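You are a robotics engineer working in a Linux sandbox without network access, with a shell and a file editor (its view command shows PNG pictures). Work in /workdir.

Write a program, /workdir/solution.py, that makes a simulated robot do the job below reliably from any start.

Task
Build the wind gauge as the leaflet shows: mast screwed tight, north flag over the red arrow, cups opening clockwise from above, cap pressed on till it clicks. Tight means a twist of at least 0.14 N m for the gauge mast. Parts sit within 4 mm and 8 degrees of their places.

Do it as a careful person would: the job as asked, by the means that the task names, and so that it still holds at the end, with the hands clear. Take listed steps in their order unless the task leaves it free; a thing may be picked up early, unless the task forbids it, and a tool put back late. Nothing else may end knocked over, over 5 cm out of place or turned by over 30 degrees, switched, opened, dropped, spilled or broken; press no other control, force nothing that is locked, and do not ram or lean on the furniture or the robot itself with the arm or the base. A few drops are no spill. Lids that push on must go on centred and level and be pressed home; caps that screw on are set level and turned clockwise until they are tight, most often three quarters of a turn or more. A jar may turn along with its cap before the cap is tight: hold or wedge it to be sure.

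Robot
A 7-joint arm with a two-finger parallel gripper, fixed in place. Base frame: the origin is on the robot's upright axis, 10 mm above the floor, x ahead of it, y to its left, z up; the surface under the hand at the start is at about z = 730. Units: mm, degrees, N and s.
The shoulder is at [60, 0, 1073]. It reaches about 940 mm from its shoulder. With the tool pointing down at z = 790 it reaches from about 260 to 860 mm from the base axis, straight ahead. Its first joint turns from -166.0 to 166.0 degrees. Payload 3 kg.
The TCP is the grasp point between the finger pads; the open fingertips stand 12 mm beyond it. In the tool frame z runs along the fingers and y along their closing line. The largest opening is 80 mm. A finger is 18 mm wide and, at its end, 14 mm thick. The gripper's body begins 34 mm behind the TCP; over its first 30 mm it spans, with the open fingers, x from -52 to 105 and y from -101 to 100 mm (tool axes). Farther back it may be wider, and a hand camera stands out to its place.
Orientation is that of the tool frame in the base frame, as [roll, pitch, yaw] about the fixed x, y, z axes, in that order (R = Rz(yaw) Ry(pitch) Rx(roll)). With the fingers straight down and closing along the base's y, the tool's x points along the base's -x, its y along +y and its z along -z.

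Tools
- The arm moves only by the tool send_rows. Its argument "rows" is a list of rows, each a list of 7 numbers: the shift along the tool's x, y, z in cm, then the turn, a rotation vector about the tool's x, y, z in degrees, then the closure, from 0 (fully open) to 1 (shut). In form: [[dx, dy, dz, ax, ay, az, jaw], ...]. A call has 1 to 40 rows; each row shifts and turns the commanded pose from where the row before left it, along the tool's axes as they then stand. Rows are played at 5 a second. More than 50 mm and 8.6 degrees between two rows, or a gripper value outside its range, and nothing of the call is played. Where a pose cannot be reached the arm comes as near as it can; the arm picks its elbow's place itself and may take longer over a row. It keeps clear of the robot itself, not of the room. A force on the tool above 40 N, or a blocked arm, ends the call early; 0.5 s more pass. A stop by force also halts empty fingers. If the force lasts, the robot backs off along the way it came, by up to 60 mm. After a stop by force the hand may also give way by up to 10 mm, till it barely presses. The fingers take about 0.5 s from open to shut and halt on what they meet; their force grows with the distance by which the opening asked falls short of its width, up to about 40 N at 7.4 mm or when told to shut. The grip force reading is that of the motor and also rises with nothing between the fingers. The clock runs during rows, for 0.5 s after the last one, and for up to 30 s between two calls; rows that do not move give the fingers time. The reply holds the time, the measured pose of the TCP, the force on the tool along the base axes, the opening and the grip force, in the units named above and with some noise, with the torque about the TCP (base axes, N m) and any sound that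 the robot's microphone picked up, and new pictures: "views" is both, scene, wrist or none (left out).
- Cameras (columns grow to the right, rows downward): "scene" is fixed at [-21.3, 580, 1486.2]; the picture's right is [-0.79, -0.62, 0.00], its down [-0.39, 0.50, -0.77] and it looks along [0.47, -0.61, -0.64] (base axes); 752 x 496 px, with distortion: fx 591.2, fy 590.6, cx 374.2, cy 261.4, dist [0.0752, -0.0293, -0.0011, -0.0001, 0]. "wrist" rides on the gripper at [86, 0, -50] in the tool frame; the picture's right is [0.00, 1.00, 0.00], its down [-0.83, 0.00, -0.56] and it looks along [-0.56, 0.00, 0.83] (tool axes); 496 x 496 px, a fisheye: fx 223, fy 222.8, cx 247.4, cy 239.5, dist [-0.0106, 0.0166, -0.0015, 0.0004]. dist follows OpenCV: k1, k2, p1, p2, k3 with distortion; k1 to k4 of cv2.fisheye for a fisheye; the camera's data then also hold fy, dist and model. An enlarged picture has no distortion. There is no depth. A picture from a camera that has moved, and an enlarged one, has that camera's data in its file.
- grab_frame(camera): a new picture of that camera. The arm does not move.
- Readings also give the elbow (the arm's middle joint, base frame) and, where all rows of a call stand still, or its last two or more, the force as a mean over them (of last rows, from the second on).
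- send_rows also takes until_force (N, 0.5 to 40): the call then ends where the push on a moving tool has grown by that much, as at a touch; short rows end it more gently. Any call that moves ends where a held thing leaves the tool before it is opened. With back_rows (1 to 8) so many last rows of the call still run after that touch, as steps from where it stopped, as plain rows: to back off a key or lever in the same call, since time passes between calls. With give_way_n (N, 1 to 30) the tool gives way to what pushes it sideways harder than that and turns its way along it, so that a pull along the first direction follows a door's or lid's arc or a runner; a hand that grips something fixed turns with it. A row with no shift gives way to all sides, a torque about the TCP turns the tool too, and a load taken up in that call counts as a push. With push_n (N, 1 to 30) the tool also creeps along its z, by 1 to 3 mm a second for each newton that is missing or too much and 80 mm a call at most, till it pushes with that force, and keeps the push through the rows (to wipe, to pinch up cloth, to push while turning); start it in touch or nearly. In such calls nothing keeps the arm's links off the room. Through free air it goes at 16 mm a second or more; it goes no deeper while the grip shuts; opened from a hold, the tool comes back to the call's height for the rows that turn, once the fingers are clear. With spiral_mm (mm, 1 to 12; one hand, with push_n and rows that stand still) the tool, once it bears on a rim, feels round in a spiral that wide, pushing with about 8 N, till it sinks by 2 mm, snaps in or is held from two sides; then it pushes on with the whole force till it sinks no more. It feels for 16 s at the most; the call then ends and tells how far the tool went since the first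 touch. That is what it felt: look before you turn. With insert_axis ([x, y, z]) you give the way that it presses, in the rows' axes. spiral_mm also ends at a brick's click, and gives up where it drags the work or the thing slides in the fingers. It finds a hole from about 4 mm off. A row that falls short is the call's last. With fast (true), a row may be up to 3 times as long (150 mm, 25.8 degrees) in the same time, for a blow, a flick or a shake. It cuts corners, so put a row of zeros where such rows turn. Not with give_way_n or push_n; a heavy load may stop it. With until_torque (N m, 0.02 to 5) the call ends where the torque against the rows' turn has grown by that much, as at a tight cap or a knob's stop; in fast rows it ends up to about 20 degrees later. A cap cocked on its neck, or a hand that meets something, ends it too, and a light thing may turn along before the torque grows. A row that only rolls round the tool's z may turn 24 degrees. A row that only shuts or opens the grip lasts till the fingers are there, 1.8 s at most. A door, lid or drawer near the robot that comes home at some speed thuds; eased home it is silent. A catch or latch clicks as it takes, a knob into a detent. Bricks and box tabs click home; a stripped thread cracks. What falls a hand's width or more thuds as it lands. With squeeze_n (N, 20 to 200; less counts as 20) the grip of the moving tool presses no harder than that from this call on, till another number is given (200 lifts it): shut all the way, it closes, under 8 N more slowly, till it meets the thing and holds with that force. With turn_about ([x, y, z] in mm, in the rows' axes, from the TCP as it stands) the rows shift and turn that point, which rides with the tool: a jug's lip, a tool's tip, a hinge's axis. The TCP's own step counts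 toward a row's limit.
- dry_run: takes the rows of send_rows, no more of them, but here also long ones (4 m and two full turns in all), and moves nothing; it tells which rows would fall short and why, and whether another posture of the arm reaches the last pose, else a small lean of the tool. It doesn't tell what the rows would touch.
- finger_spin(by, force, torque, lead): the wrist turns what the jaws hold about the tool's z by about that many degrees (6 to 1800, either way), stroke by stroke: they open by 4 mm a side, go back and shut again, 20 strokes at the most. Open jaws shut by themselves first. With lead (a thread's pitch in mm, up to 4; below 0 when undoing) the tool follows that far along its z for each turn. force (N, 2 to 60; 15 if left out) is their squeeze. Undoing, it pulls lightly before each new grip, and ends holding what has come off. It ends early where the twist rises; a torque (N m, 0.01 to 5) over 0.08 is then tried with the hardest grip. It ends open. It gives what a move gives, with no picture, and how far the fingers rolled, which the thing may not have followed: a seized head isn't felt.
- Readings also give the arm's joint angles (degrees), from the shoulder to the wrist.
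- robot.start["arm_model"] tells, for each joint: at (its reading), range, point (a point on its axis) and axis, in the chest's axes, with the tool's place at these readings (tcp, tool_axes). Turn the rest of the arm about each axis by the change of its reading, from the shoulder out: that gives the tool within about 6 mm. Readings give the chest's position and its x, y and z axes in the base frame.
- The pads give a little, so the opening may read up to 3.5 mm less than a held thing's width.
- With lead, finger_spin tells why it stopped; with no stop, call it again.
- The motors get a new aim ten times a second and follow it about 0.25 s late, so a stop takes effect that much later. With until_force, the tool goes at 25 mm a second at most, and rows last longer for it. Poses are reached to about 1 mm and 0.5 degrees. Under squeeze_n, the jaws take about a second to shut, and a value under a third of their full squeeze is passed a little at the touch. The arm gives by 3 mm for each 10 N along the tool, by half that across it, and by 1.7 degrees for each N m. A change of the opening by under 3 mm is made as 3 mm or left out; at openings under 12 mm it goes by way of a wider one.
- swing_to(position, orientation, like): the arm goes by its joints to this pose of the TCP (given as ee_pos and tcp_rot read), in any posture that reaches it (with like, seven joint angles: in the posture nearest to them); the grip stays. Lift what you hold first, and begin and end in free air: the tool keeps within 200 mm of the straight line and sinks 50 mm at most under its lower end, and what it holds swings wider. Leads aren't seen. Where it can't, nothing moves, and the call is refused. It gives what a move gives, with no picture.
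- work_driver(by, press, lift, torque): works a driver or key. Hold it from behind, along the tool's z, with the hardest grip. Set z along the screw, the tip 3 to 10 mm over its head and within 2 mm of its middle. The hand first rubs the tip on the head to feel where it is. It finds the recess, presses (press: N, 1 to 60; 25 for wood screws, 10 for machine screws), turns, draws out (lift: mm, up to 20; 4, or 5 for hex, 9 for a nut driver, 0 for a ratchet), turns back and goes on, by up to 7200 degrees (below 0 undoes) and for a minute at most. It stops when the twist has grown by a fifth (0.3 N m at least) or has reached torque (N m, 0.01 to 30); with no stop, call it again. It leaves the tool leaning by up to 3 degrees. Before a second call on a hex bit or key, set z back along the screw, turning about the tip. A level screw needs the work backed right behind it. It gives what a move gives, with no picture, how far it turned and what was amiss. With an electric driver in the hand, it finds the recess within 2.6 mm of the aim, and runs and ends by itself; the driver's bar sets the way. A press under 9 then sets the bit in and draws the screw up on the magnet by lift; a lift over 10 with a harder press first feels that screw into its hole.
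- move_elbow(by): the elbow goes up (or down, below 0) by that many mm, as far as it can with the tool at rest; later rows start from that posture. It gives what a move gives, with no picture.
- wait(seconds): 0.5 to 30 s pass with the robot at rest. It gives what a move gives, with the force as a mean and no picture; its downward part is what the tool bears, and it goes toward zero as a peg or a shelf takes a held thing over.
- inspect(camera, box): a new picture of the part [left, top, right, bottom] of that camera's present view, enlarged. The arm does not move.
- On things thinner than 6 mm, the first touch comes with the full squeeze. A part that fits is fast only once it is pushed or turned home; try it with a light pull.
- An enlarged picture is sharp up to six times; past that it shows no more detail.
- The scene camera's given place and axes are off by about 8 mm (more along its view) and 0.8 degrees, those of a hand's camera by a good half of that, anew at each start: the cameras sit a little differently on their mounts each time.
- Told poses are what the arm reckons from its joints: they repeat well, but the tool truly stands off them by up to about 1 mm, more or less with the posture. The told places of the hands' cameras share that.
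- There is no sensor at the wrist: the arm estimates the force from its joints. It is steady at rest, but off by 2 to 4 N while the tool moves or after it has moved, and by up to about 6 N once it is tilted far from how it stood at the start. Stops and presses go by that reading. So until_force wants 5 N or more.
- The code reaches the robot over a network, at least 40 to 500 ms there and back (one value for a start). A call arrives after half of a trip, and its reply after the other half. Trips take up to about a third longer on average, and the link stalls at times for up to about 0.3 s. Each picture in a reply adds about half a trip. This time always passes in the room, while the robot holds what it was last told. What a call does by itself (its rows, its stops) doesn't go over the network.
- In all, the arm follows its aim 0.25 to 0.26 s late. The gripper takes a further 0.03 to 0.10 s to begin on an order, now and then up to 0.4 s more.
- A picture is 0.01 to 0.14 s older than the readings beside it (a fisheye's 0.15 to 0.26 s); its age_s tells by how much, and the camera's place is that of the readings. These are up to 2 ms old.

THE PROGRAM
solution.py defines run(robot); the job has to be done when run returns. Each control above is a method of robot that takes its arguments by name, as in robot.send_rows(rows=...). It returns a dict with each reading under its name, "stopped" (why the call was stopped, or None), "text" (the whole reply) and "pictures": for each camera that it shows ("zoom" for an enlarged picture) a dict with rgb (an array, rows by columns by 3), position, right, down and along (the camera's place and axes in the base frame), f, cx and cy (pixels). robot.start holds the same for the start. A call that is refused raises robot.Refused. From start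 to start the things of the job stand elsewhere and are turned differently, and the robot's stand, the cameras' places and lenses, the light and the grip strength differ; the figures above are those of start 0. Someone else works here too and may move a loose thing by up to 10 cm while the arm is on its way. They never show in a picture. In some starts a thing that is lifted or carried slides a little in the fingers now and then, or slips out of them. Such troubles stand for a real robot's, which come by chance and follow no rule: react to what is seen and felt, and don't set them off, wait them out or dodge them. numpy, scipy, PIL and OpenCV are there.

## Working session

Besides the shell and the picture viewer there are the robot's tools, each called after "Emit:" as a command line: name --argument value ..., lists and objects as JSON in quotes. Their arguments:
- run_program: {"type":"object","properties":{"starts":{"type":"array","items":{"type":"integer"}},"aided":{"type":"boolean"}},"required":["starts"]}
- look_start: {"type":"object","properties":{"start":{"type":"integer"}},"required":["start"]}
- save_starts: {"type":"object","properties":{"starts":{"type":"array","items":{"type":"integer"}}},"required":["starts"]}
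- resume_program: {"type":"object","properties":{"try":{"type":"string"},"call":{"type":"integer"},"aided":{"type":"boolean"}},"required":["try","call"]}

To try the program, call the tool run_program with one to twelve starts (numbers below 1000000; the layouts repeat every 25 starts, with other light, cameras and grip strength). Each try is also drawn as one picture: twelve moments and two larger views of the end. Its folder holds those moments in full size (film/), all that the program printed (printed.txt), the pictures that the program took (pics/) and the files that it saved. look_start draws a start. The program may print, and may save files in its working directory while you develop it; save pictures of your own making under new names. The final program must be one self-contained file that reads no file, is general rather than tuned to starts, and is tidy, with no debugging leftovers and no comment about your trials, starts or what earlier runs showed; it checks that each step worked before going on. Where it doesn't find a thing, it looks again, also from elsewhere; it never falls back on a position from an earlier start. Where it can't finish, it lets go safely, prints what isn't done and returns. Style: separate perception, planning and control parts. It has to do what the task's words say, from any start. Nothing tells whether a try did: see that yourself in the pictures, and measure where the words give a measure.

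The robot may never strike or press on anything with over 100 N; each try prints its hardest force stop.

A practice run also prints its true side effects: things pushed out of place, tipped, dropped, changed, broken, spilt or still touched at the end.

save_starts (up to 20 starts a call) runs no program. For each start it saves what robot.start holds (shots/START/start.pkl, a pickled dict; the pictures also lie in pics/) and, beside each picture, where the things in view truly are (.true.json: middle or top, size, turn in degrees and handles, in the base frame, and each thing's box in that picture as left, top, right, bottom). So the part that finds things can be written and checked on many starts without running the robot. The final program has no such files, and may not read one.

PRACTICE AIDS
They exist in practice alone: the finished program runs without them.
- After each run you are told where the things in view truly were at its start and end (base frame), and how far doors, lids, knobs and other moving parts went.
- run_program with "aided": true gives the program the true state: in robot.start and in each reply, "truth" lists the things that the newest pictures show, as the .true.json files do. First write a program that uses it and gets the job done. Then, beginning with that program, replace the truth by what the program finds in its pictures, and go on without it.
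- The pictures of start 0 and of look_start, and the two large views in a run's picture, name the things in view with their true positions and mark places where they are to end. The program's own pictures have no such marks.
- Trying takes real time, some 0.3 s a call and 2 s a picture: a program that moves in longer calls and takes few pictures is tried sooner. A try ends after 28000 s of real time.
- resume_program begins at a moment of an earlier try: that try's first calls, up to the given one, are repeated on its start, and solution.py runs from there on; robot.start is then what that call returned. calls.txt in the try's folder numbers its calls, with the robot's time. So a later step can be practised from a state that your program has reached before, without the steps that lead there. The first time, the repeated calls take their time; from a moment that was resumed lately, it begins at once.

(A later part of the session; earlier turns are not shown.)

View /workdir/pics/a.png

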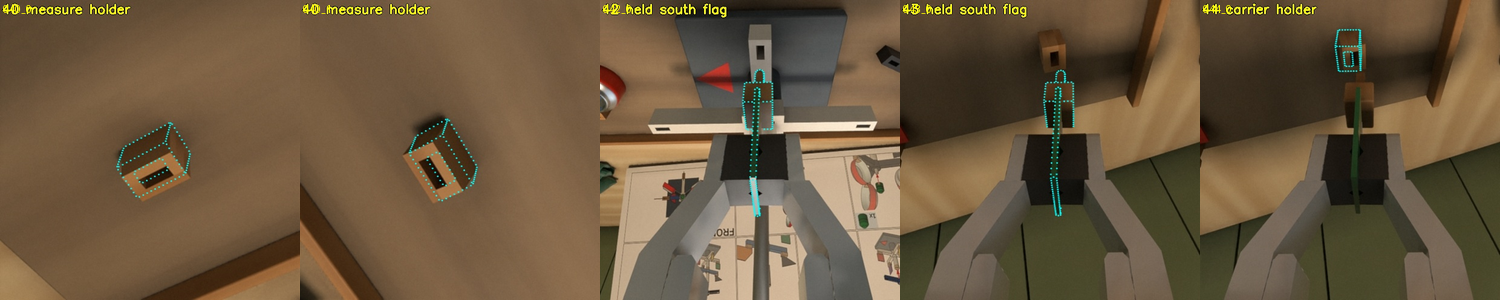

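```bash
cd /workdir && wc -l src/*.py dev/*.py dev/*.sh && cat src/10_geometry.py src/20_kit.py
```

```text
   242 src/10_geometry.py
   196 src/20_kit.py
   216 src/30_views.py
   262 src/32_search.py
    25 src/34_calibrate.py
    87 src/36_locate.py
   106 src/40_arm.py
   166 src/42_world.py
   409 src/44_planner.py
    92 src/46_leaflet.py
   159 src/50_control.py
   263 src/52_scout.py
   248 src/54_handler.py
   127 src/60_job.py
    66 dev/ba.py
    56 dev/ba2.py
    14 dev/ba3.py
    81 dev/base0.py
     8 dev/basetray.py
    41 dev/collect.py
    10 dev/ed.py
    60 dev/hooks.py
    28 dev/lay.py
    76 dev/lib.py
    13 dev/mkres.py
    11 dev/mont.py
     9 dev/pk.py
    35 dev/plantest.py
    24 dev/resume.py
    19 dev/surveytest.py
    75 dev/tri.py
    25 dev/x_foot.py
    17 dev/x_lean.py
    22 dev/x_pos.py
    16 dev/x_screw.py
     5 dev/build.sh
     3 dev/io.sh
     3 dev/lg.sh
  3315 total
"""Builds the wind gauge of the leaflet.

The file has five parts: geometry, the kit's shapes, perception, planning and
control; the job at the end puts them together. Poses are 4 x 4 matrices, and
lengths and angles are in mm and degrees.
"""
import contextlib
import functools
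import itertools
from dataclasses import dataclass, replace

import cv2
import numpy as np
from scipy.optimize import least_squares
from scipy.spatial import ConvexHull, cKDTree
from scipy.spatial.distance import cdist
from scipy.spatial.transform import Rotation

# =============================================================================
# Geometry
# =============================================================================

UP = np.array([0.0, 0.0, 1.0])


def unit(v):
    v = np.asarray(v, float)
    return v / np.maximum(np.linalg.norm(v, axis=-1, keepdims=True), 1e-12)


def pose(position=(0, 0, 0), axes=None):
    T = np.eye(4)
    T[:3, 3] = position
    if axes is not None:
        T[:3, :3] = axes
    return T


def shift(x=0.0, y=0.0, z=0.0):
    return pose((x, y, z))


def turn(axis, degrees):
    i, j = {"x": (1, 2), "y": (2, 0), "z": (0, 1)}[axis]
    c, s = np.cos(np.radians(degrees)), np.sin(np.radians(degrees))
    T = np.eye(4)
    T[i, i], T[i, j], T[j, i], T[j, j] = c, -s, s, c
    return T


def inverse(T):
    return pose(-T[:3, :3].T @ T[:3, 3], T[:3, :3].T)


def apply(T, points):
    return np.asarray(points, float) @ T[:3, :3].T + T[:3, 3]


def from_vector(v):
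    """The pose with a shift v[:3] and a rotation vector v[3:]."""
    return pose(v[:3], cv2.Rodrigues(np.radians(np.asarray(v[3:], float)))[0])


def to_vector(T):
    return np.r_[T[:3, 3], Rotation.from_matrix(T[:3, :3]).as_rotvec(degrees=True)]


def gap(A, B):
    """The distance and the angle between two poses."""
    cosine = (np.sum(A[:3, :3] * B[:3, :3]) - 1) / 2
    return np.linalg.norm(A[:3, 3] - B[:3, 3]), np.degrees(np.arccos(np.clip(cosine, -1, 1)))


def angle_between(a, b):
    return np.degrees(np.arccos(np.clip(unit(a) @ unit(b), -1, 1)))


def heading(v):
    return np.degrees(np.arctan2(v[1], v[0]))


def upright(T):
    return pose(T[:3, 3]) @ turn("z", heading(T[:3, 0]))


def wrap(angle, period=360.0):
    return (angle + period / 2) % period - period / 2


class Solid:
    """A convex piece of one colour."""

    def __init__(self, corners, paint=None):
        self.corners = np.asarray(corners, float)
        self.paint = paint
        self.hull = ConvexHull(self.corners)
        self.planes = np.unique(self.hull.equations.round(5) + 0.0, axis=0)

    def moved(self, T):
        return Solid(apply(T, self.corners), self.paint)

    def distance(self, points):
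        """A lower bound of the distance to each point; below 0 inside."""
        return (self.planes[:, :3] @ points.T + self.planes[:, 3:]).max(axis=0)

    def edges(self):
        """Each edge's two ends and the normals of the two faces that meet in it."""
        hull = self.hull
        for a, neighbours in enumerate(hull.neighbors):
            for k, b in enumerate(neighbours):
                if a < b and hull.equations[a, :3] @ hull.equations[b, :3] < 0.9999:
                    ends = self.corners[np.delete(hull.simplices[a], k)]
                    yield ends[0], ends[1], hull.equations[a, :3], hull.equations[b, :3]


class Mark:
    """A flat convex patch on a face: a hole's mouth or a print."""

    def __init__(self, corners, normal, paint=None, outlined=True, depth=0.2):
        self.corners = np.asarray(corners, float)
        self.normal = np.asarray(normal, float)
        self.paint = paint
        self.outlined = outlined
        self.depth = depth

    def moved(self, T):
        return Mark(apply(T, self.corners), T[:3, :3] @ self.normal, self.paint, self.outlined, self.depth)

    def covers(self, points):
        rim = self.depth * self.normal
        return Solid(np.r_[self.corners + rim, self.corners - rim]).distance(points) < 0

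    def edges(self):
        if self.outlined:
            for a, b in zip(self.corners, np.roll(self.corners, 1, axis=0)):
                yield a, b, self.normal, self.normal


def rectangle(length, width, z, x=0.0):
    return [(x + i * length / 2, j * width / 2, z) for i, j in ((1, 1), (-1, 1), (-1, -1), (1, -1))]


def circle(radius, z, sides=32):
    angles = np.arange(sides) * 2 * np.pi / sides
    return [(radius * np.cos(a), radius * np.sin(a), z) for a in angles]


def box(xs, ys, zs, paint=None):
    return Solid(list(itertools.product(xs, ys, zs)), paint)


def lathe(profile, paint=None, sides=32):
    """A round solid about z from (radius, z) pairs."""
    return Solid([p for radius, z in profile for p in circle(radius, z, sides)], paint)


def sheet(outline, thickness, paint=None):
    """A plate in the x-z plane."""
    return Solid([(x, y, z) for x, z in outline for y in (-thickness / 2, thickness / 2)], paint)


class Shape:
    """A union of solids, with sample points along its edges and over its skin."""

    def __init__(self, solids, marks=(), spacing=None):
        self.solids, self.marks = list(solids), list(marks)
        self.corners = np.concatenate([s.corners for s in self.solids])
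        self.low, self.high = self.corners.min(axis=0), self.corners.max(axis=0)
        self.middle = (self.low + self.high) / 2
        self.radius = np.linalg.norm(self.corners - self.middle, axis=1).max()
        self._planes = np.concatenate([s.planes for s in self.solids])
        ends = np.cumsum([len(s.planes) for s in self.solids])
        self._faces = [slice(end - len(s.planes), end) for s, end in zip(self.solids, ends)]
        if spacing:
            self._sample_edges(spacing)
            self._sample_skin(spacing)

    def distance(self, points):
        """A lower bound of the distance to each point; below 0 inside."""
        heights = self._planes[:, :3] @ points.T + self._planes[:, 3:]
        return np.min([heights[faces].max(axis=0) for faces in self._faces], axis=0)

    def cloud(self):
        """Points a few mm apart all over the shape."""
        points = np.r_[self.corners, self.edge, self.skin]
        return points[np.unique(np.floor(points / 3.5), axis=0, return_index=True)[1]]

    def hides(self, eye, points):
        """Which points this shape hides from the eye."""
        hidden = np.zeros(len(points), bool)
        rays = (points - eye).T
        for solid in self.solids:
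            rate = solid.planes[:, :3] @ rays + 1e-12
            where = -(solid.planes[:, :3] @ eye + solid.planes[:, 3] + 0.05)[:, None] / rate
            enters = np.where(rate < 0, where, 0).max(axis=0)
            leaves = np.where(rate > 0, where, 1).min(axis=0)
            hidden |= enters < np.minimum(leaves, 1)
        return hidden

    def _sample_edges(self, spacing):
        samples = []
        for piece in self.solids + self.marks:
            rows = []
            for a, b, left, right in piece.edges():
                count = max(1, round(np.linalg.norm(b - a) / spacing))
                along = unit(b - a)
                rows += [(a + (b - a) * (k + 0.5) / count, along, left, right) for k in range(count)]
            if rows:
                rows = np.array(rows)
                samples.append(rows[self._shows(piece, rows)] if piece in self.solids else rows)
        self.edge, self.edge_along, self.edge_left, self.edge_right = (
            np.ascontiguousarray(a) for a in np.concatenate(samples).transpose(1, 0, 2))
        facing = np.sum(self.edge_left * self.edge_right, axis=1)
        self.edge_sharp = (facing < 0.8) | (facing > 0.99999)

    def _shows(self, solid, rows):
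        """Which edge samples are neither buried nor flush with a piece of the same colour."""
        point, _, left, right = rows.transpose(1, 0, 2)
        shows = np.ones(len(rows), bool)
        for other in self.solids:
            if other is not solid:
                a, b, c = (other.distance(point + 0.1 * unit(d)) < 0
                           for d in (left - right, right - left, left + right))
                shows &= ~(a & b & c) & ~((a ^ b) & ~c & (other.paint == solid.paint))
        return shows

    def _sample_skin(self, spacing):
        rng = np.random.default_rng(0)
        points, normals, paints = [], [], []
        for solid in self.solids:
            facets = solid.corners[solid.hull.simplices]
            areas = np.linalg.norm(np.cross(facets[:, 1] - facets[:, 0], facets[:, 2] - facets[:, 0]), axis=1) / 2
            chosen = np.searchsorted(np.cumsum(areas), np.arange(0, areas.sum() - 1e-6, spacing ** 2))
            points.append(np.einsum("nk,nkd->nd", rng.dirichlet((1, 1, 1), len(chosen)), facets[chosen]))
            normals.append(solid.hull.equations[chosen, :3])
            paints += [solid.paint] * len(chosen)
        points, normals, paints = np.concatenate(points), np.concatenate(normals), np.array(paints, object)
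        for mark in self.marks:
            paints[mark.covers(points)] = mark.paint
        outside = self.distance(points + 0.1 * normals) > 0
        self.skin, self.skin_normal, self.skin_paint = points[outside], normals[outside], paints[outside]


# =============================================================================
# The kit: shapes of the parts, and the ways in which they rest and are held
# =============================================================================
# Heights are counted from the tray, on the mast's axis.

BOSS_TOP, SQUARE_TOP, STUD_TOP = 50.2, 64.0, 74.1
ARM_HEIGHT, HUB_HEIGHT, TENON = 14.0, 18.0, 13.1
MAST_FOOT, MAST_LENGTH = 47.0, 164.4
THREAD_LENGTH, THREAD_PITCH = 5.0, 1.25
BEARING_HEIGHT, SLEEVE_HEIGHT, CAP_HEIGHT = 10.0, 58.0, 20.0
CUP_RADIUS, CUP_CENTRE = 29.0, 38.0
BEARING_LEVEL = SQUARE_TOP + MAST_FOOT
BOOM_LEVEL = BEARING_LEVEL + BEARING_HEIGHT
SLEEVE_LEVEL = BOOM_LEVEL + HUB_HEIGHT
ROTOR_LEVEL = SLEEVE_LEVEL + SLEEVE_HEIGHT
MAST_TOP = SQUARE_TOP + MAST_LENGTH
CAP_LEVEL = MAST_TOP - 9.4
CROSS_REACH, BOOM_REACH, ROTOR_REACH = 75.0, 65.0, 70.0
CUP_AXIS = shift(z=CUP_CENTRE) @ turn("x", -90)
ARROW = Mark([(62.15, 0, 14.5), (29.9, 20.1, 14.5), (29.9, -20.1, 14.5)], UP, "red", depth=2.0)
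LIGHT_SQUEEZE, FULL_SQUEEZE = 20.0, 200.0


def span(width):
    return -width / 2, width / 2


def base_shape():
    return Shape([box(span(129.35), span(129.35), (0.2, 13.4), "slate"),
                  lathe([(15, 13.4), (15, BOSS_TOP)]),
                  box(span(15.6), span(15.6), (BOSS_TOP, SQUARE_TOP)),
                  lathe([(3.95, SQUARE_TOP), (3.95, STUD_TOP - 1.5), (3, STUD_TOP)])], [ARROW], 2.0)


def spoke_turns(count):
    return [turn("z", 360 * k / count) for k in range(count)]


def spoked_shape(count, slot_radius, hub, hole, paint):
    """A hub with arms that each end in a slot."""
    arm = box((9, slot_radius + 9), span(12.1), (0, ARM_HEIGHT), paint)
    marks = [Mark(hole(hub.corners[:, 2].max()), UP), Mark(hole(0), -UP)]
    for T in spoke_turns(count):
        marks += [Mark(rectangle(10.45, 4.45, z, slot_radius), normal).moved(T)
                  for z, normal in ((ARM_HEIGHT, UP), (0, -UP))]
    return Shape([hub] + [arm.moved(T) for T in spoke_turns(count)], marks, 2.0)


def spinner_shape(count, slot_radius, paint):
    return spoked_shape(count, slot_radius, lathe([(12, 0), (12, HUB_HEIGHT)], paint), lambda z: circle(4.2, z), paint)


def tube_shape(radius, height, paint):
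    marks = [Mark(circle(4.25, height), UP), Mark(circle(4.25, 0), -UP)]
    return Shape([lathe([(radius, 0), (radius, height)], paint)], marks, 1.5)


def footed_shape(solids, marks=()):
    """A part on a wooden foot, whose tenon points down from the origin."""
    tenon = Solid(rectangle(10.1, 4, 0) + rectangle(10.1, 4, 3 - TENON) + rectangle(7.7, 1.6, -TENON), "wood")
    return Shape([box(span(19.8), span(11.5), (0, 9.8), "wood"), tenon, *solids], marks, 1.5)


def flag_shape(paint):
    letter = [(x, 0, z) for x, z in ((-8, 13), (8, 13), (8, 35), (-8, 35))]
    return footed_shape([box(span(32), span(1.6), (8, 40), paint)], [Mark(letter, (0, 1, 0), outlined=False, depth=1.0)])


def cup_shape():
    """The cup opens toward -y."""
    return footed_shape([lathe([(CUP_RADIUS, -9.6), (CUP_RADIUS, 6.1)], "red", 40).moved(CUP_AXIS),
                         lathe([(CUP_RADIUS - 1.2, 6.1), (21.5, 11.6)], "steel", 40).moved(CUP_AXIS),
                         lathe([(CUP_RADIUS - 0.3, -9.7), (CUP_RADIUS - 0.3, -9.0)], "steel", 40).moved(CUP_AXIS)])


@dataclass
class Hold:
    """Two opposite sides of a part that the pads can take.

    The pads close along the frame's y. In its x-z plane, patch is where they may
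    touch, and each anchor is a place for their middle: (x, z, cost).
    A rough hold has no patch: the part settles between the pads as it will.
    """
    frame: np.ndarray
    width: float
    patch: np.ndarray = None
    anchors: list = ()
    squeeze: float = FULL_SQUEEZE

    @property
    def is_rough(self):
        return self.patch is None


def patch(xs, zs):
    return np.array(list(itertools.product(*(np.arange(low, high + 0.01, 0.5 if xs[0] == xs[1] else 2) for low, high in (xs, zs)))))


def arm_holds(count, length):
    anchors = [(x, 7, 0.5 + (x - 28) / 25) for x in np.linspace(28, length - 9, 4)]
    return [Hold(T, 12.0, patch((16, length), (0, ARM_HEIGHT)), anchors) for T in spoke_turns(count)]


def round_holds(radius, heights, anchors, frame=np.eye(4)):
    return [Hold(frame @ turn("z", angle), 2 * radius, patch((0, 0), heights), [(0, z, cost) for z, cost in anchors])
            for angle in range(0, 180, 15)]


def foot_holds():
    return [Hold(turn("z", 90), 20.0, patch((-5, 5), (0, 8)), [(0, -2.5, 1.0)]),
            Hold(turn("z", 90), 10.0, patch((-2, 2), (-10, 0)), [(0, -10.5, 2.0)])]


@dataclass(eq=False)
class Kind:
    """A kind of part.

    It looks the same after a turn of period degrees about its z; 0 stands for round.
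    rests are the ways in which it usually lies, falls those after a tumble.
    """
    name: str
    shape: Shape
    period: float
    holds: list = ()
    rests: tuple = (np.eye(4),)
    falls: tuple = ()

    def twins(self, step=30):
        """The turns that leave the part looking the same."""
        return [turn("z", angle) for angle in np.arange(0, 360, self.period or step)]

    @property
    def has_tenon(self):
        return self.shape.low[2] < -1


def flag_kind(name, paint):
    edges = Hold(turn("z", 90), 32.0, patch((0, 0), (8, 40)), [(0, z, 0.5) for z in (13, 18, 24, 30, 35)], LIGHT_SQUEEZE)
    faces = Hold(np.eye(4), 1.6, patch((-16, 16), (12, 40)), [(0, 30, 0)])
    return Kind(name + " flag", flag_shape(paint), 180, [edges, faces, *foot_holds()], (turn("x", 100), np.eye(4)))


def vane_kind(name, outline, paint, anchors):
    faces = Hold(np.eye(4), 1.6, patch((-8, 20), (16, 32)), anchors)
    return Kind(name, footed_shape([sheet(outline, 1.6, paint)]), 360, [faces, *foot_holds()],
                falls=(turn("x", 97), turn("x", -97)))


ON_SIDE, UPSIDE_DOWN = turn("x", 90), turn("x", 180)
BASE = Kind("base", base_shape(), 360)
CROSS = Kind("compass cross",
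             spoked_shape(4, CROSS_REACH, box(span(30), span(30), (0, ARM_HEIGHT), "white"),
                          lambda z: rectangle(16.6, 16.6, z), "white"), 90,
             [Hold(turn("z", angle), 42.4, patch((0, 0), (0, ARM_HEIGHT)), [(0, 7, 0)]) for angle in (45, 135)]
             + arm_holds(4, CROSS_REACH + 9))
BOOM = Kind("vane boom", spinner_shape(2, BOOM_REACH, "blue"), 180, arm_holds(2, BOOM_REACH + 9), falls=(UPSIDE_DOWN,))
ROTOR = Kind("three-armed rotor", spinner_shape(3, ROTOR_REACH, "black"), 120, arm_holds(3, ROTOR_REACH + 9),
             falls=(UPSIDE_DOWN,))
BEARING = Kind("brass bearing", tube_shape(11, BEARING_HEIGHT, "brass"), 0,
               round_holds(11, (0, BEARING_HEIGHT), [(5, 0)]), falls=(ON_SIDE,))
SLEEVE = Kind("spacer sleeve", tube_shape(8, SLEEVE_HEIGHT, "pale"), 0,
              round_holds(8, (0, SLEEVE_HEIGHT), [(57, 0), (50, 0)]), falls=(ON_SIDE,))
CAP = Kind("mast cap", Shape([lathe([(9, 0), (9, 16), (5, CAP_HEIGHT)], "green")], [Mark(circle(4.1, 0), -UP)], 1.5), 0,
           round_holds(9, (0, 16), [(10, 0), (15, 0), (18, 0)]), falls=(ON_SIDE, UPSIDE_DOWN))
MAST = Kind("gauge mast", Shape([lathe([(10, 0), (10, MAST_FOOT)], sides=12),
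                                 lathe([(4, MAST_FOOT), (4, MAST_LENGTH - 3), (2.7, MAST_LENGTH)])], spacing=2.0), 0,
            round_holds(4, (MAST_FOOT, MAST_LENGTH - 3), [(MAST_LENGTH - 20, 0)]), falls=(turn("x", 93),))
TAIL = vane_kind("vane tail", [(-12, 8), (45, 8), (55, 50), (15, 50), (-12, 22)], "orange", [(3, 25, 0)])
POINTER = vane_kind("vane pointer", [(-10, 6), (40, 24), (-10, 42)], "black", [(1, 24, 0)])
FLAGS = [flag_kind(*pair) for pair in (("north", "red"), ("east", "yellow"), ("south", "green"), ("west", "purple"))]
NORTH, EAST, SOUTH, WEST = FLAGS
CUP = Kind("wind cup", cup_shape(), 360,
           round_holds(CUP_RADIUS, (-9.6, 6.1), [(-2, 0)], CUP_AXIS) + foot_holds(), (ON_SIDE, turn("x", -90), np.eye(4)))
SPINNERS = (BOOM, ROTOR)
KINDS = [CROSS, BOOM, ROTOR, MAST, TAIL, POINTER, CUP, CUP, CUP, *FLAGS, SLEEVE, CAP, BEARING]

# The tray that carries the base, in the base's frame: x is north, the rim is on the side of +y.
TABLE_LEVEL, TRAY_FRONT = -9.0, -210.0
HOLDERS = ([shift(165 + 72 * k, -45) for k in range(4)] + [shift(180 + 95 * k, 55) for k in range(3)]
           + [shift(210, -144), shift(330, -144)])
HOLDER = Kind("holder", Shape([box(span(18), span(12), (0, ARM_HEIGHT))], [Mark(rectangle(10.45, 4.45, ARM_HEIGHT), UP)], 1.5), 180)
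MAST_RING = shift(100, -150)
FITTINGS = [(Shape([box(span(109), (114, 120), (0, 12))], spacing=3.0), shift(109 * (k - 3.5))) for k in range(8)]
FITTINGS += [(Shape([lathe([(3, 0), (3, 20)], sides=8)], spacing=2.0), shift(-160, -105)),
             (Shape([lathe([(18, 0), (18, 20.5)], sides=16)], spacing=2.0), MAST_RING)]
GROUND = [box(span(872), (TRAY_FRONT, 120), (-60, 0)), box(span(1200), (-255, 600), (-90, TABLE_LEVEL))]
# Beyond the bench's end and behind the work there are other things, which the hand stays away from.
KEEP_OUT = [box((600, 900), (-900, 900), (-100, 900)), box(span(1300), (215, 700), (-100, 45)),
            box((270, 430), (180, 700), (-100, 45))]
LEAFLET = Kind("leaflet", Shape([box(span(420), (0, 1), (0, 302), "white").moved(turn("x", -29))], spacing=6.0), 360)
LEAFLET_BULK = Shape([Solid([(x, y, z) for x in span(424) for y, z in ((-2, -2), (146, 266), (250, -2))])], spacing=6.0)
LEAFLET_NEAREST = shift(0, 125, TABLE_LEVEL)
# Loose parts may be anywhere in this layer, so the hand only moves slowly in it.
CLUTTER = box(span(1200), (-255, 600), (-90, 55))
```

```bash
cd /workdir && cat src/50_control.py src/52_scout.py
```

```text
# =============================================================================
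# Control: the arm and the cameras
# =============================================================================

class Setback(Exception):
    """A step has not gone as planned."""


class NoWay(Setback):
    """The arm can't get to a pose."""


class Arm:
    """The robot's moves, in poses of the base frame, and its newest readings."""
    ROW_TIME, MOST_ROWS = 0.2, 40

    def __init__(self, robot):
        self.robot = robot
        self.sounds = ""
        self._read(robot.start)
        self.closure = self._closure(self.opening)

    def _read(self, reply):
        self.tool = pose(reply["ee_pos"], Rotation.from_euler("xyz", reply["tcp_rot"], degrees=True).as_matrix())
        self.joints = np.array(reply["joint angles"], float)
        self.force = np.array(reply["force"], float)
        self.opening = reply["opening"]
        self.stopped = reply.get("stopped")
        self.text = reply.get("text", "")  # dev
        self.sounds += "".join(line for line in reply.get("text", "").splitlines() if line.startswith("heard"))

    @staticmethod
    def _closure(opening):
        return float(np.clip(1 - opening / 80, 0, 1))

    def play(self, rows, **options):
        """Plays rows of shifts in mm and turns; tells whether they were stopped."""
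        rows = [[*(float(v) / 10 for v in row[:3]), *map(float, row[3:]), self.closure] for row in rows]
        for first in range(0, len(rows), self.MOST_ROWS):
            self._read(self.robot.send_rows(rows=rows[first:first + self.MOST_ROWS], **options))
            if self.stopped:
                break
        return bool(self.stopped)

    def glide(self, *targets, speed, **options):
        """Moves the tool along straight lines; tells whether it was stopped."""
        rows, here = [], self.tool
        for target in targets:
            change = to_vector(inverse(here) @ target)
            count = int(max(np.linalg.norm(change[:3]) / (speed * self.ROW_TIME), np.linalg.norm(change[3:]) / 4)) + 1
            steps = [from_vector(change * k / count) for k in range(count + 1)]
            rows += [to_vector(inverse(a) @ b) for a, b in zip(steps, steps[1:])]
            here = target
        return self.play(rows, **options)

    def feel(self, *targets, speed=25, force=9):
        """Moves slowly until the tool meets something; tells whether it did."""
        return self.glide(*targets, speed=speed, until_force=force)

    def nudge(self, *vectors, **options):
        """Feels its way along the vectors, one after the other, without turning."""
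        return self.feel(*(shift(*way) @ self.tool for way in np.cumsum(vectors, axis=0)), **options)

    def swing(self, tool, posture):
        angles = Rotation.from_matrix(tool[:3, :3]).as_euler("xyz", degrees=True)
        self._read(self.robot.swing_to(position=tool[:3, 3].tolist(), orientation=angles.tolist(), like=posture.tolist()))

    def set_opening(self, opening, squeeze=FULL_SQUEEZE):
        self.closure = self._closure(opening)
        self.play([np.zeros(6)], squeeze_n=squeeze)

    def settle(self):
        self._read(self.robot.wait(seconds=0.5))

    def spin(self, **options):
        self._read(self.robot.finger_spin(**options))
        self.closure = self._closure(self.opening)


class Cameras:
    """Takes enlarged pictures."""

    def __init__(self, robot, arm):
        self.robot, self.arm = robot, arm
        self.lenses = robot.start["pictures"]
        self.told_mount = inverse(arm.tool) @ camera_pose(self.lenses["wrist"])
        self.error = np.eye(4)

    @property
    def mount(self):
        return self.told_mount @ self.error

    def scene(self):
        height, width = self.lenses["scene"]["rgb"].shape[:2]
        picture = self.robot.inspect(camera="scene", box=[0, 0, width, height])["pictures"]["zoom"]
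        return View(picture, camera_pose(picture))

    def wrist(self, point, radius):
        """A view of the ball about the point."""
        lens = self.lenses["wrist"]
        centre = apply(inverse(self.arm.tool @ self.mount), point)
        right = unit(np.cross((0, 1, 0), centre))
        down = np.cross(unit(centre), right)
        pixels = lens_pixels(lens, centre + radius * np.array([right, -right, down, -down]))
        size = np.array(lens["rgb"].shape[1::-1])
        window = np.r_[np.clip(pixels.min(axis=0), 0, size - 40), np.clip(pixels.max(axis=0), 40, size)]
        picture = self.robot.inspect(camera="wrist", box=window.round().astype(int).tolist())["pictures"]["zoom"]
        return View(picture, camera_pose(picture) @ self.error)


class Mover:
    """Carries out the router's ways, and keeps track of what the hand holds."""

    def __init__(self, arm, router):
        self.arm, self.router = arm, router
        self.part = self.held = None

    @property
    def load(self):
        return Load(self.arm.opening, self.part and self.part.kind.shape, self.held)

    def withdraw(self):
        """Brings the hand into free air."""
        gate = self.router.gate(self.arm.tool, self.arm.joints, self.load)
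        for _ in range(8):
            if gate is not None:
                break
            self.arm.nudge(20 * way_out(self.arm.tool))
            gate = self.router.gate(self.arm.tool, self.arm.joints, self.load)
        else:
            raise Setback("there is no clear way out for the hand")
        if gap(gate[0], self.arm.tool)[0] > 10 and self.arm.glide(gate[0], speed=60):
            raise Setback("the hand met something on its way out")

    def travel(self, posture):
        """Swings through free air to the posture."""
        self.withdraw()
        refused = 0
        while refused < 5:
            path = next(itertools.islice(self.router.swings(self.arm.joints, posture, self.load), refused, None), None)
            if path is None:
                break
            try:
                for stop in path:
                    self.arm.swing(self.router.kinematics.tool_at(stop), stop)
                    if self.arm.stopped:
                        raise Setback("a swing was stopped")
                return
            except self.arm.robot.Refused:
                refused += 1
        raise NoWay("the arm has no way to a pose")

    def hover(self, approach):
        """Goes along the approach up to its last leg."""
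        self.travel(approach.posture)
        if self.arm.feel(approach.poses[1]):
            raise Setback("the hand met something on its way in")


# =============================================================================
# Control: looking for things
# =============================================================================

BENCH_LEVEL = 745.0
SPOT_SPACING = 50


def grid_of_spots(half_length, half_width):
    return np.array([(x, y, 0) for x in range(-half_length, half_length + 1, SPOT_SPACING)
                     for y in range(-half_width, half_width + 1, SPOT_SPACING)])


def find_base(arm, cameras, kinematics):
    """The base's rough pose, from the scene camera or else from the wrist camera swept over the bench."""
    def views():
        yield cameras.scene()
        start = arm.joints
        for swing in (0, 30, 60, -30):
            posture = start + (swing, 0, 0, -15, 0, 15, 0)
            arm.swing(kinematics.tool_at(posture), posture)
            arm.settle()
            yield cameras.wrist(apply(arm.tool, (-50, 0, 330)), 300)
            yield cameras.scene()

    for view in views():
        fits = search(BASE, [view], red_spots(view, BENCH_LEVEL), 55)
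        if fits and fits[0][0] > 0.45:
            return upright(fits[0][1])
    raise Setback("the base is nowhere to be seen")


class Scout:
    """Moves the wrist camera about and keeps the world up to date."""

    def __init__(self, mover, cameras):
        self.mover, self.cameras = mover, cameras
        self.arm, self.router, self.world = mover.arm, mover.router, mover.router.world
        self.mistaken = []

    def picture(self, point, radius, without=()):
        """A view from where the hand is, in which the hand and the other known things are accounted for."""
        view = self.cameras.wrist(point, radius)
        view.blockers.append((hand_outline(round(self.arm.opening)), self.arm.tool))
        for shape, T in self.world.bodies(without):
            view.account_for(shape, T)
        return view

    def sights(self, point, pitch, bearing=0.0, loose=False):
        """Lines of sight near the one that leans by pitch, toward a bearing counted from the arm's; with their costs."""
        outward = heading(point - self.router.kinematics.shoulder)

        def sight(lean, way):
            return (turn("z", outward + way) @ turn("y", -lean))[:3, 2] * -1

        wanted = sight(pitch, bearing)
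        others = [sight(lean, way) for lean in range(12, 65, 12) for way in range(0, 360, 30)]
        return [(s, angle_between(s, wanted) / 12) for s in [wanted] + others if loose or angle_between(s, wanted) < 35]

    def look(self, point, radius, distance, sights, without=()):
        """A view of the ball about the point along one of the sights, or None if the arm reaches none."""
        self.mover.withdraw()
        for farther in (1, 1.2):
            postures = self.router.viewpoints(point, distance * farther, sights, self.cameras.mount, self.arm.joints, self.mover.load)
            for posture in itertools.islice(postures, 4):
                with contextlib.suppress(NoWay):
                    self.mover.travel(posture)
                    self.arm.settle()
                    return self.picture(point, radius, without)
        return None

    def views_of(self, part, T, pitch, radius, count, without=()):
        """Views of a part at this pose from well apart, in which little hides it."""
        shape = part.kind.shape
        point, marks = apply(T, shape.middle), apply(T, thinned(shape.skin, 30))
        others = [(other, inverse(P)) for other, P in self.world.bodies((part,))
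                  if np.linalg.norm((apply(P, other.middle) - point)[:2]) < 250 and apply(P, other.corners)[:, 2].max() > point[2] + 8]

        def hidden_share(sight):
            hidden = [other.hides(apply(back, point - 300 * sight), apply(back, marks)) for other, back in others]
            return np.any(hidden, axis=0).mean()

        sights = [(s, abs(angle_between(s, -UP) - pitch) / 15 + 5 * hidden_share(s)) for s, _ in self.sights(point, pitch, loose=True)]
        views = []
        for _ in range(count):
            view = self.look(point, radius, 290, sorted(sights, key=lambda s: s[1])[:36], (part, *without))
            if view is not None:
                views.append(view)
                sights = [(s, cost) for s, cost in sights if angle_between(s, point - view.eye) > 27]
        return views

    def measure_base(self):
        """Finds the base's exact pose and, with it, how the wrist camera truly sits."""
        point = apply(self.world.tray, (0, 0, 30))
        view = self.look(point, 150, 400, self.sights(point, 20))
        fits = search(BASE, [self._bare(view)], [self.world.tray[:3, 3]], 70) if view else []
        if not fits or fits[0][0] < LIKELY:
            raise Setback("the base is not where the first look showed it")
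        self.world.lay_out(upright(fits[0][1]))
        point = apply(self.world.tray, (0, 0, 30))
        views = [self.look(point, 92, 300, self.sights(point, pitch, bearing))
                 for pitch, bearing in ((45, 0), (42, 70), (25, 140), (25, -140), (42, -70))]
        views = [self._bare(view) for view in views if view]
        self.cameras.error, T = calibrate(views, self.world.tray)
        self.world.lay_out(T)
        show("base", views, BASE.shape, self.world.tray, to_vector(self.cameras.error))  # dev
        if len(views) < 3 or edge_support(BASE.shape, self.world.tray, views) < 0.4:
            raise Setback("the views of the base don't agree")

    @staticmethod
    def _bare(view):
        """The view with only the hand accounted for."""
        del view.blockers[1:]
        return view

    def measure_leaflet(self):
        point = apply(self.world.tray, (0, 260, 100))
        view = self.look(point, 300, 480, self.sights(point, 45))
        self.world.leaflet = view and locate_leaflet(view, self.world.tray)
        show("leaflet", [view], LEAFLET.shape, self.world.leaflet)  # dev

    def _plausible(self, part):
        """A test of whether the part can be at a pose: on the bench, in nothing else, and not where it was sought in vain."""
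        shape, others = part.kind.shape, self.world.bodies((part,))

        def test(T):
            points = apply(T, thinned(shape.skin, 100))
            lowest = apply(T, shape.corners)[:, 2].min() - self.world.tray[2, 3]
            return (TABLE_LEVEL - 12 < lowest < 90
                    and all(np.mean(other.distance(apply(inverse(P), points)) < -1.5) < 0.3 for other, P in others)
                    and not any(kind is part.kind and np.linalg.norm(spot - apply(T, shape.middle)) < 15
                                for kind, spot in self.mistaken))

        return test

    def _take_stock(self, parts, views, spots):
        """Finds the parts in wide views, one after the other; returns those whose places are in doubt."""
        last_poses = [[] if part.pose is None else [part.pose] for part in parts]
        for part in parts:
            part.pose = part.seat = None
        for view in views if self.world.leaflet is not None else ():
            view.account_for(LEAFLET.shape, self.world.leaflet)
        doubtful = []
        for part, last in zip(parts, last_poses):
            guesses = homes(part.kind, self.world.tray) + last
            score, T = locate(part.kind, views, guesses, spots, 0.72 * SPOT_SPACING, self._plausible(part))
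            log("stock", part.kind.name, round(score, 2), T)  # dev
            if score > LIKELY:
                part.pose = T
                for view in views:
                    view.account_for(part.kind.shape, T)
            if score < CERTAIN + 0.04:
                doubtful.append(part)
        show_all("stock", views, self.world)  # dev
        return doubtful

    def survey(self, pitch=0):
        """Looks over the whole bench for all the loose parts; returns those whose places are in doubt."""
        loose = [part for part in self.world.parts if not part.mounted and part is not self.mover.part]
        points = apply(self.world.tray, [(x, -25, 10) for x in range(-380, 381, 190)])
        views = [self.look(point, 235, 430, self.sights(point, pitch), loose) for point in points[::-1]]
        spots = apply(self.world.tray, grid_of_spots(580, 225))
        return self._take_stock(loose, [view for view in views if view], spots)

    def look_around(self, point):
        """Looks for the loose parts near a point, and for those that are lost."""
        loose = [part for part in self.world.parts if not part.mounted and part is not self.mover.part
                 and (part.pose is None or np.linalg.norm((part.middle - point)[:2]) < 130)]
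        point = np.r_[point[:2], self.world.tray[2, 3]]
        view = self.look(point, 190, 400, self.sights(point, 0), loose)
        if view:
            self._take_stock(loose, [view], point + grid_of_spots(125, 125))

    def examine(self, part):
        """Measures a loose part from near by; tells whether it is where it was thought to be."""
        views = self.views_of(part, part.pose, 25, max(70, part.kind.shape.radius + 20), 2)
        spot = np.r_[part.middle[:2], self.world.tray[2, 3]]
        score, T = locate(part.kind, views, [part.pose], [spot], 30, self._plausible(part))
        show("examine " + part.kind.name, views, part.kind.shape, T, score)  # dev
        part.pose = T if score > SURE - 0.08 else None
        return part.pose is not None

    def measure(self, part):
        """Measures a part that sits in a seat or carries one; tells whether it is there."""
        kind = part.kind
        views = self.views_of(part, part.pose, 40, max(45, kind.shape.radius + 15), 2)
        score, T = refine(kind.shape, part.pose, views)
        if score < SURE and kind in SPINNERS:
            fits = [refine(kind.shape, part.pose @ turn("z", wrap(yaw, kind.period)), views) for yaw in range(0, kind.period, 5)]
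            score, T = max(fits, key=lambda fit: fit[0])
        if not kind.period:
            T = T @ turn("z", heading((inverse(T) @ part.pose)[:3, 0]))
        show("measure " + kind.name, views, kind.shape, T, score, to_vector(inverse(part.pose) @ T))  # dev
        if score > LIKELY:
            self.world.move(part, T)
        return score > LIKELY

    def measure_carrier(self, carrier):
        """Measures a carrier; where it isn't found, the base may have been moved with all that is on it."""
        if self.measure(carrier):
            return
        base = self.world.base
        views = self.views_of(base, base.pose, 35, 190, 2, [part for part in self.world.parts if part.seat])
        fits = search(BASE, views, [base.pose[:3, 3]], 110)
        if fits and fits[0][0] > LIKELY:
            self.world.move(base, upright(fits[0][1]))
            self.measure(base)
        if not self.measure(carrier):
            raise Setback(f"the {carrier.kind.name} is not where it was")

    def sight_from_above(self, part, point):
        """Corrects a part's pose by a look at the point where the hand is about to take it."""
        shape = part.kind.shape
        self.arm.settle()
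        view = self.picture(point, min(shape.radius + 25, 60), (part,))
        T = fit_pose(shape, part.pose, [view], (3, 2, 1.2, 0.7), (2, 2, 0.3, 0.2, 0.2, 2))
        show("hover " + part.kind.name, [view], shape, T, support(shape, T, [view]), to_vector(inverse(part.pose) @ T))  # dev
        if support(shape, T, [view]) < LIKELY - 0.05:
            raise Setback(f"the {part.kind.name} is no longer where it lay")
        part.pose = T

    def sight_carrier(self, carrier, view):
        """Corrects a carrier's pose by the view from the hand's place over its seat."""
        kind = carrier.kind
        freedom = (0.5, 0.5, 0.2, 1, 1, 3) if kind in SPINNERS else (0.6, 0.6, 0.2, 0.01, 0.01, 0.3)

        def fitted(yaw):
            T = fit_pose(kind.shape, carrier.pose @ turn("z", yaw), views, (2.5, 1.5, 0.8, 0.5), freedom, pose(carrier.pose[:3, 3]))
            return support(kind.shape, T, views), T

        views = [view] + ([self.picture(carrier.pose[:3, 3], kind.shape.radius + 5)] if kind in SPINNERS else [])
        for view in views:
            view.blockers = [(other, T) for other, T in view.blockers if T is not carrier.pose]
            view.blockers.append((self.mover.part.kind.shape, self.arm.tool @ self.mover.held))
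        score, T = fitted(0)
        if score < SURE and kind in SPINNERS:
            other = max((fitted(wrap(yaw, kind.period)) for yaw in range(0, kind.period, 3)), key=lambda fit: fit[0])
            score, T = other if other[0] > score + 0.08 else (score, T)
        show("carrier " + kind.name, views, kind.shape, T, score, to_vector(inverse(carrier.pose) @ T))  # dev
        if score > LIKELY:
            self.world.move(carrier, T)

    def pin_down(self, part):
        """Makes sure of a part's pose, looking ever more widely for it."""
        if part.seat:
            self.measure_carrier(part.seat.carrier)
            if self.measure(part) and part.seat.holds(part, loosely=True):
                return
            part.seat = None
        last = None if part.pose is None else part.middle
        if last is not None and self.examine(part):
            return
        searches = [functools.partial(self.look_around, last)] * (last is not None)
        for widen in searches + [self.survey, functools.partial(self.survey, 30)]:
            widen()
            if part.pose is not None:
                spot = part.middle
                if self.examine(part):
                    return
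                self.mistaken = [*self.mistaken[-8:], (part.kind, spot)]
        raise Setback(f"the {part.kind.name} is nowhere to be seen")
```

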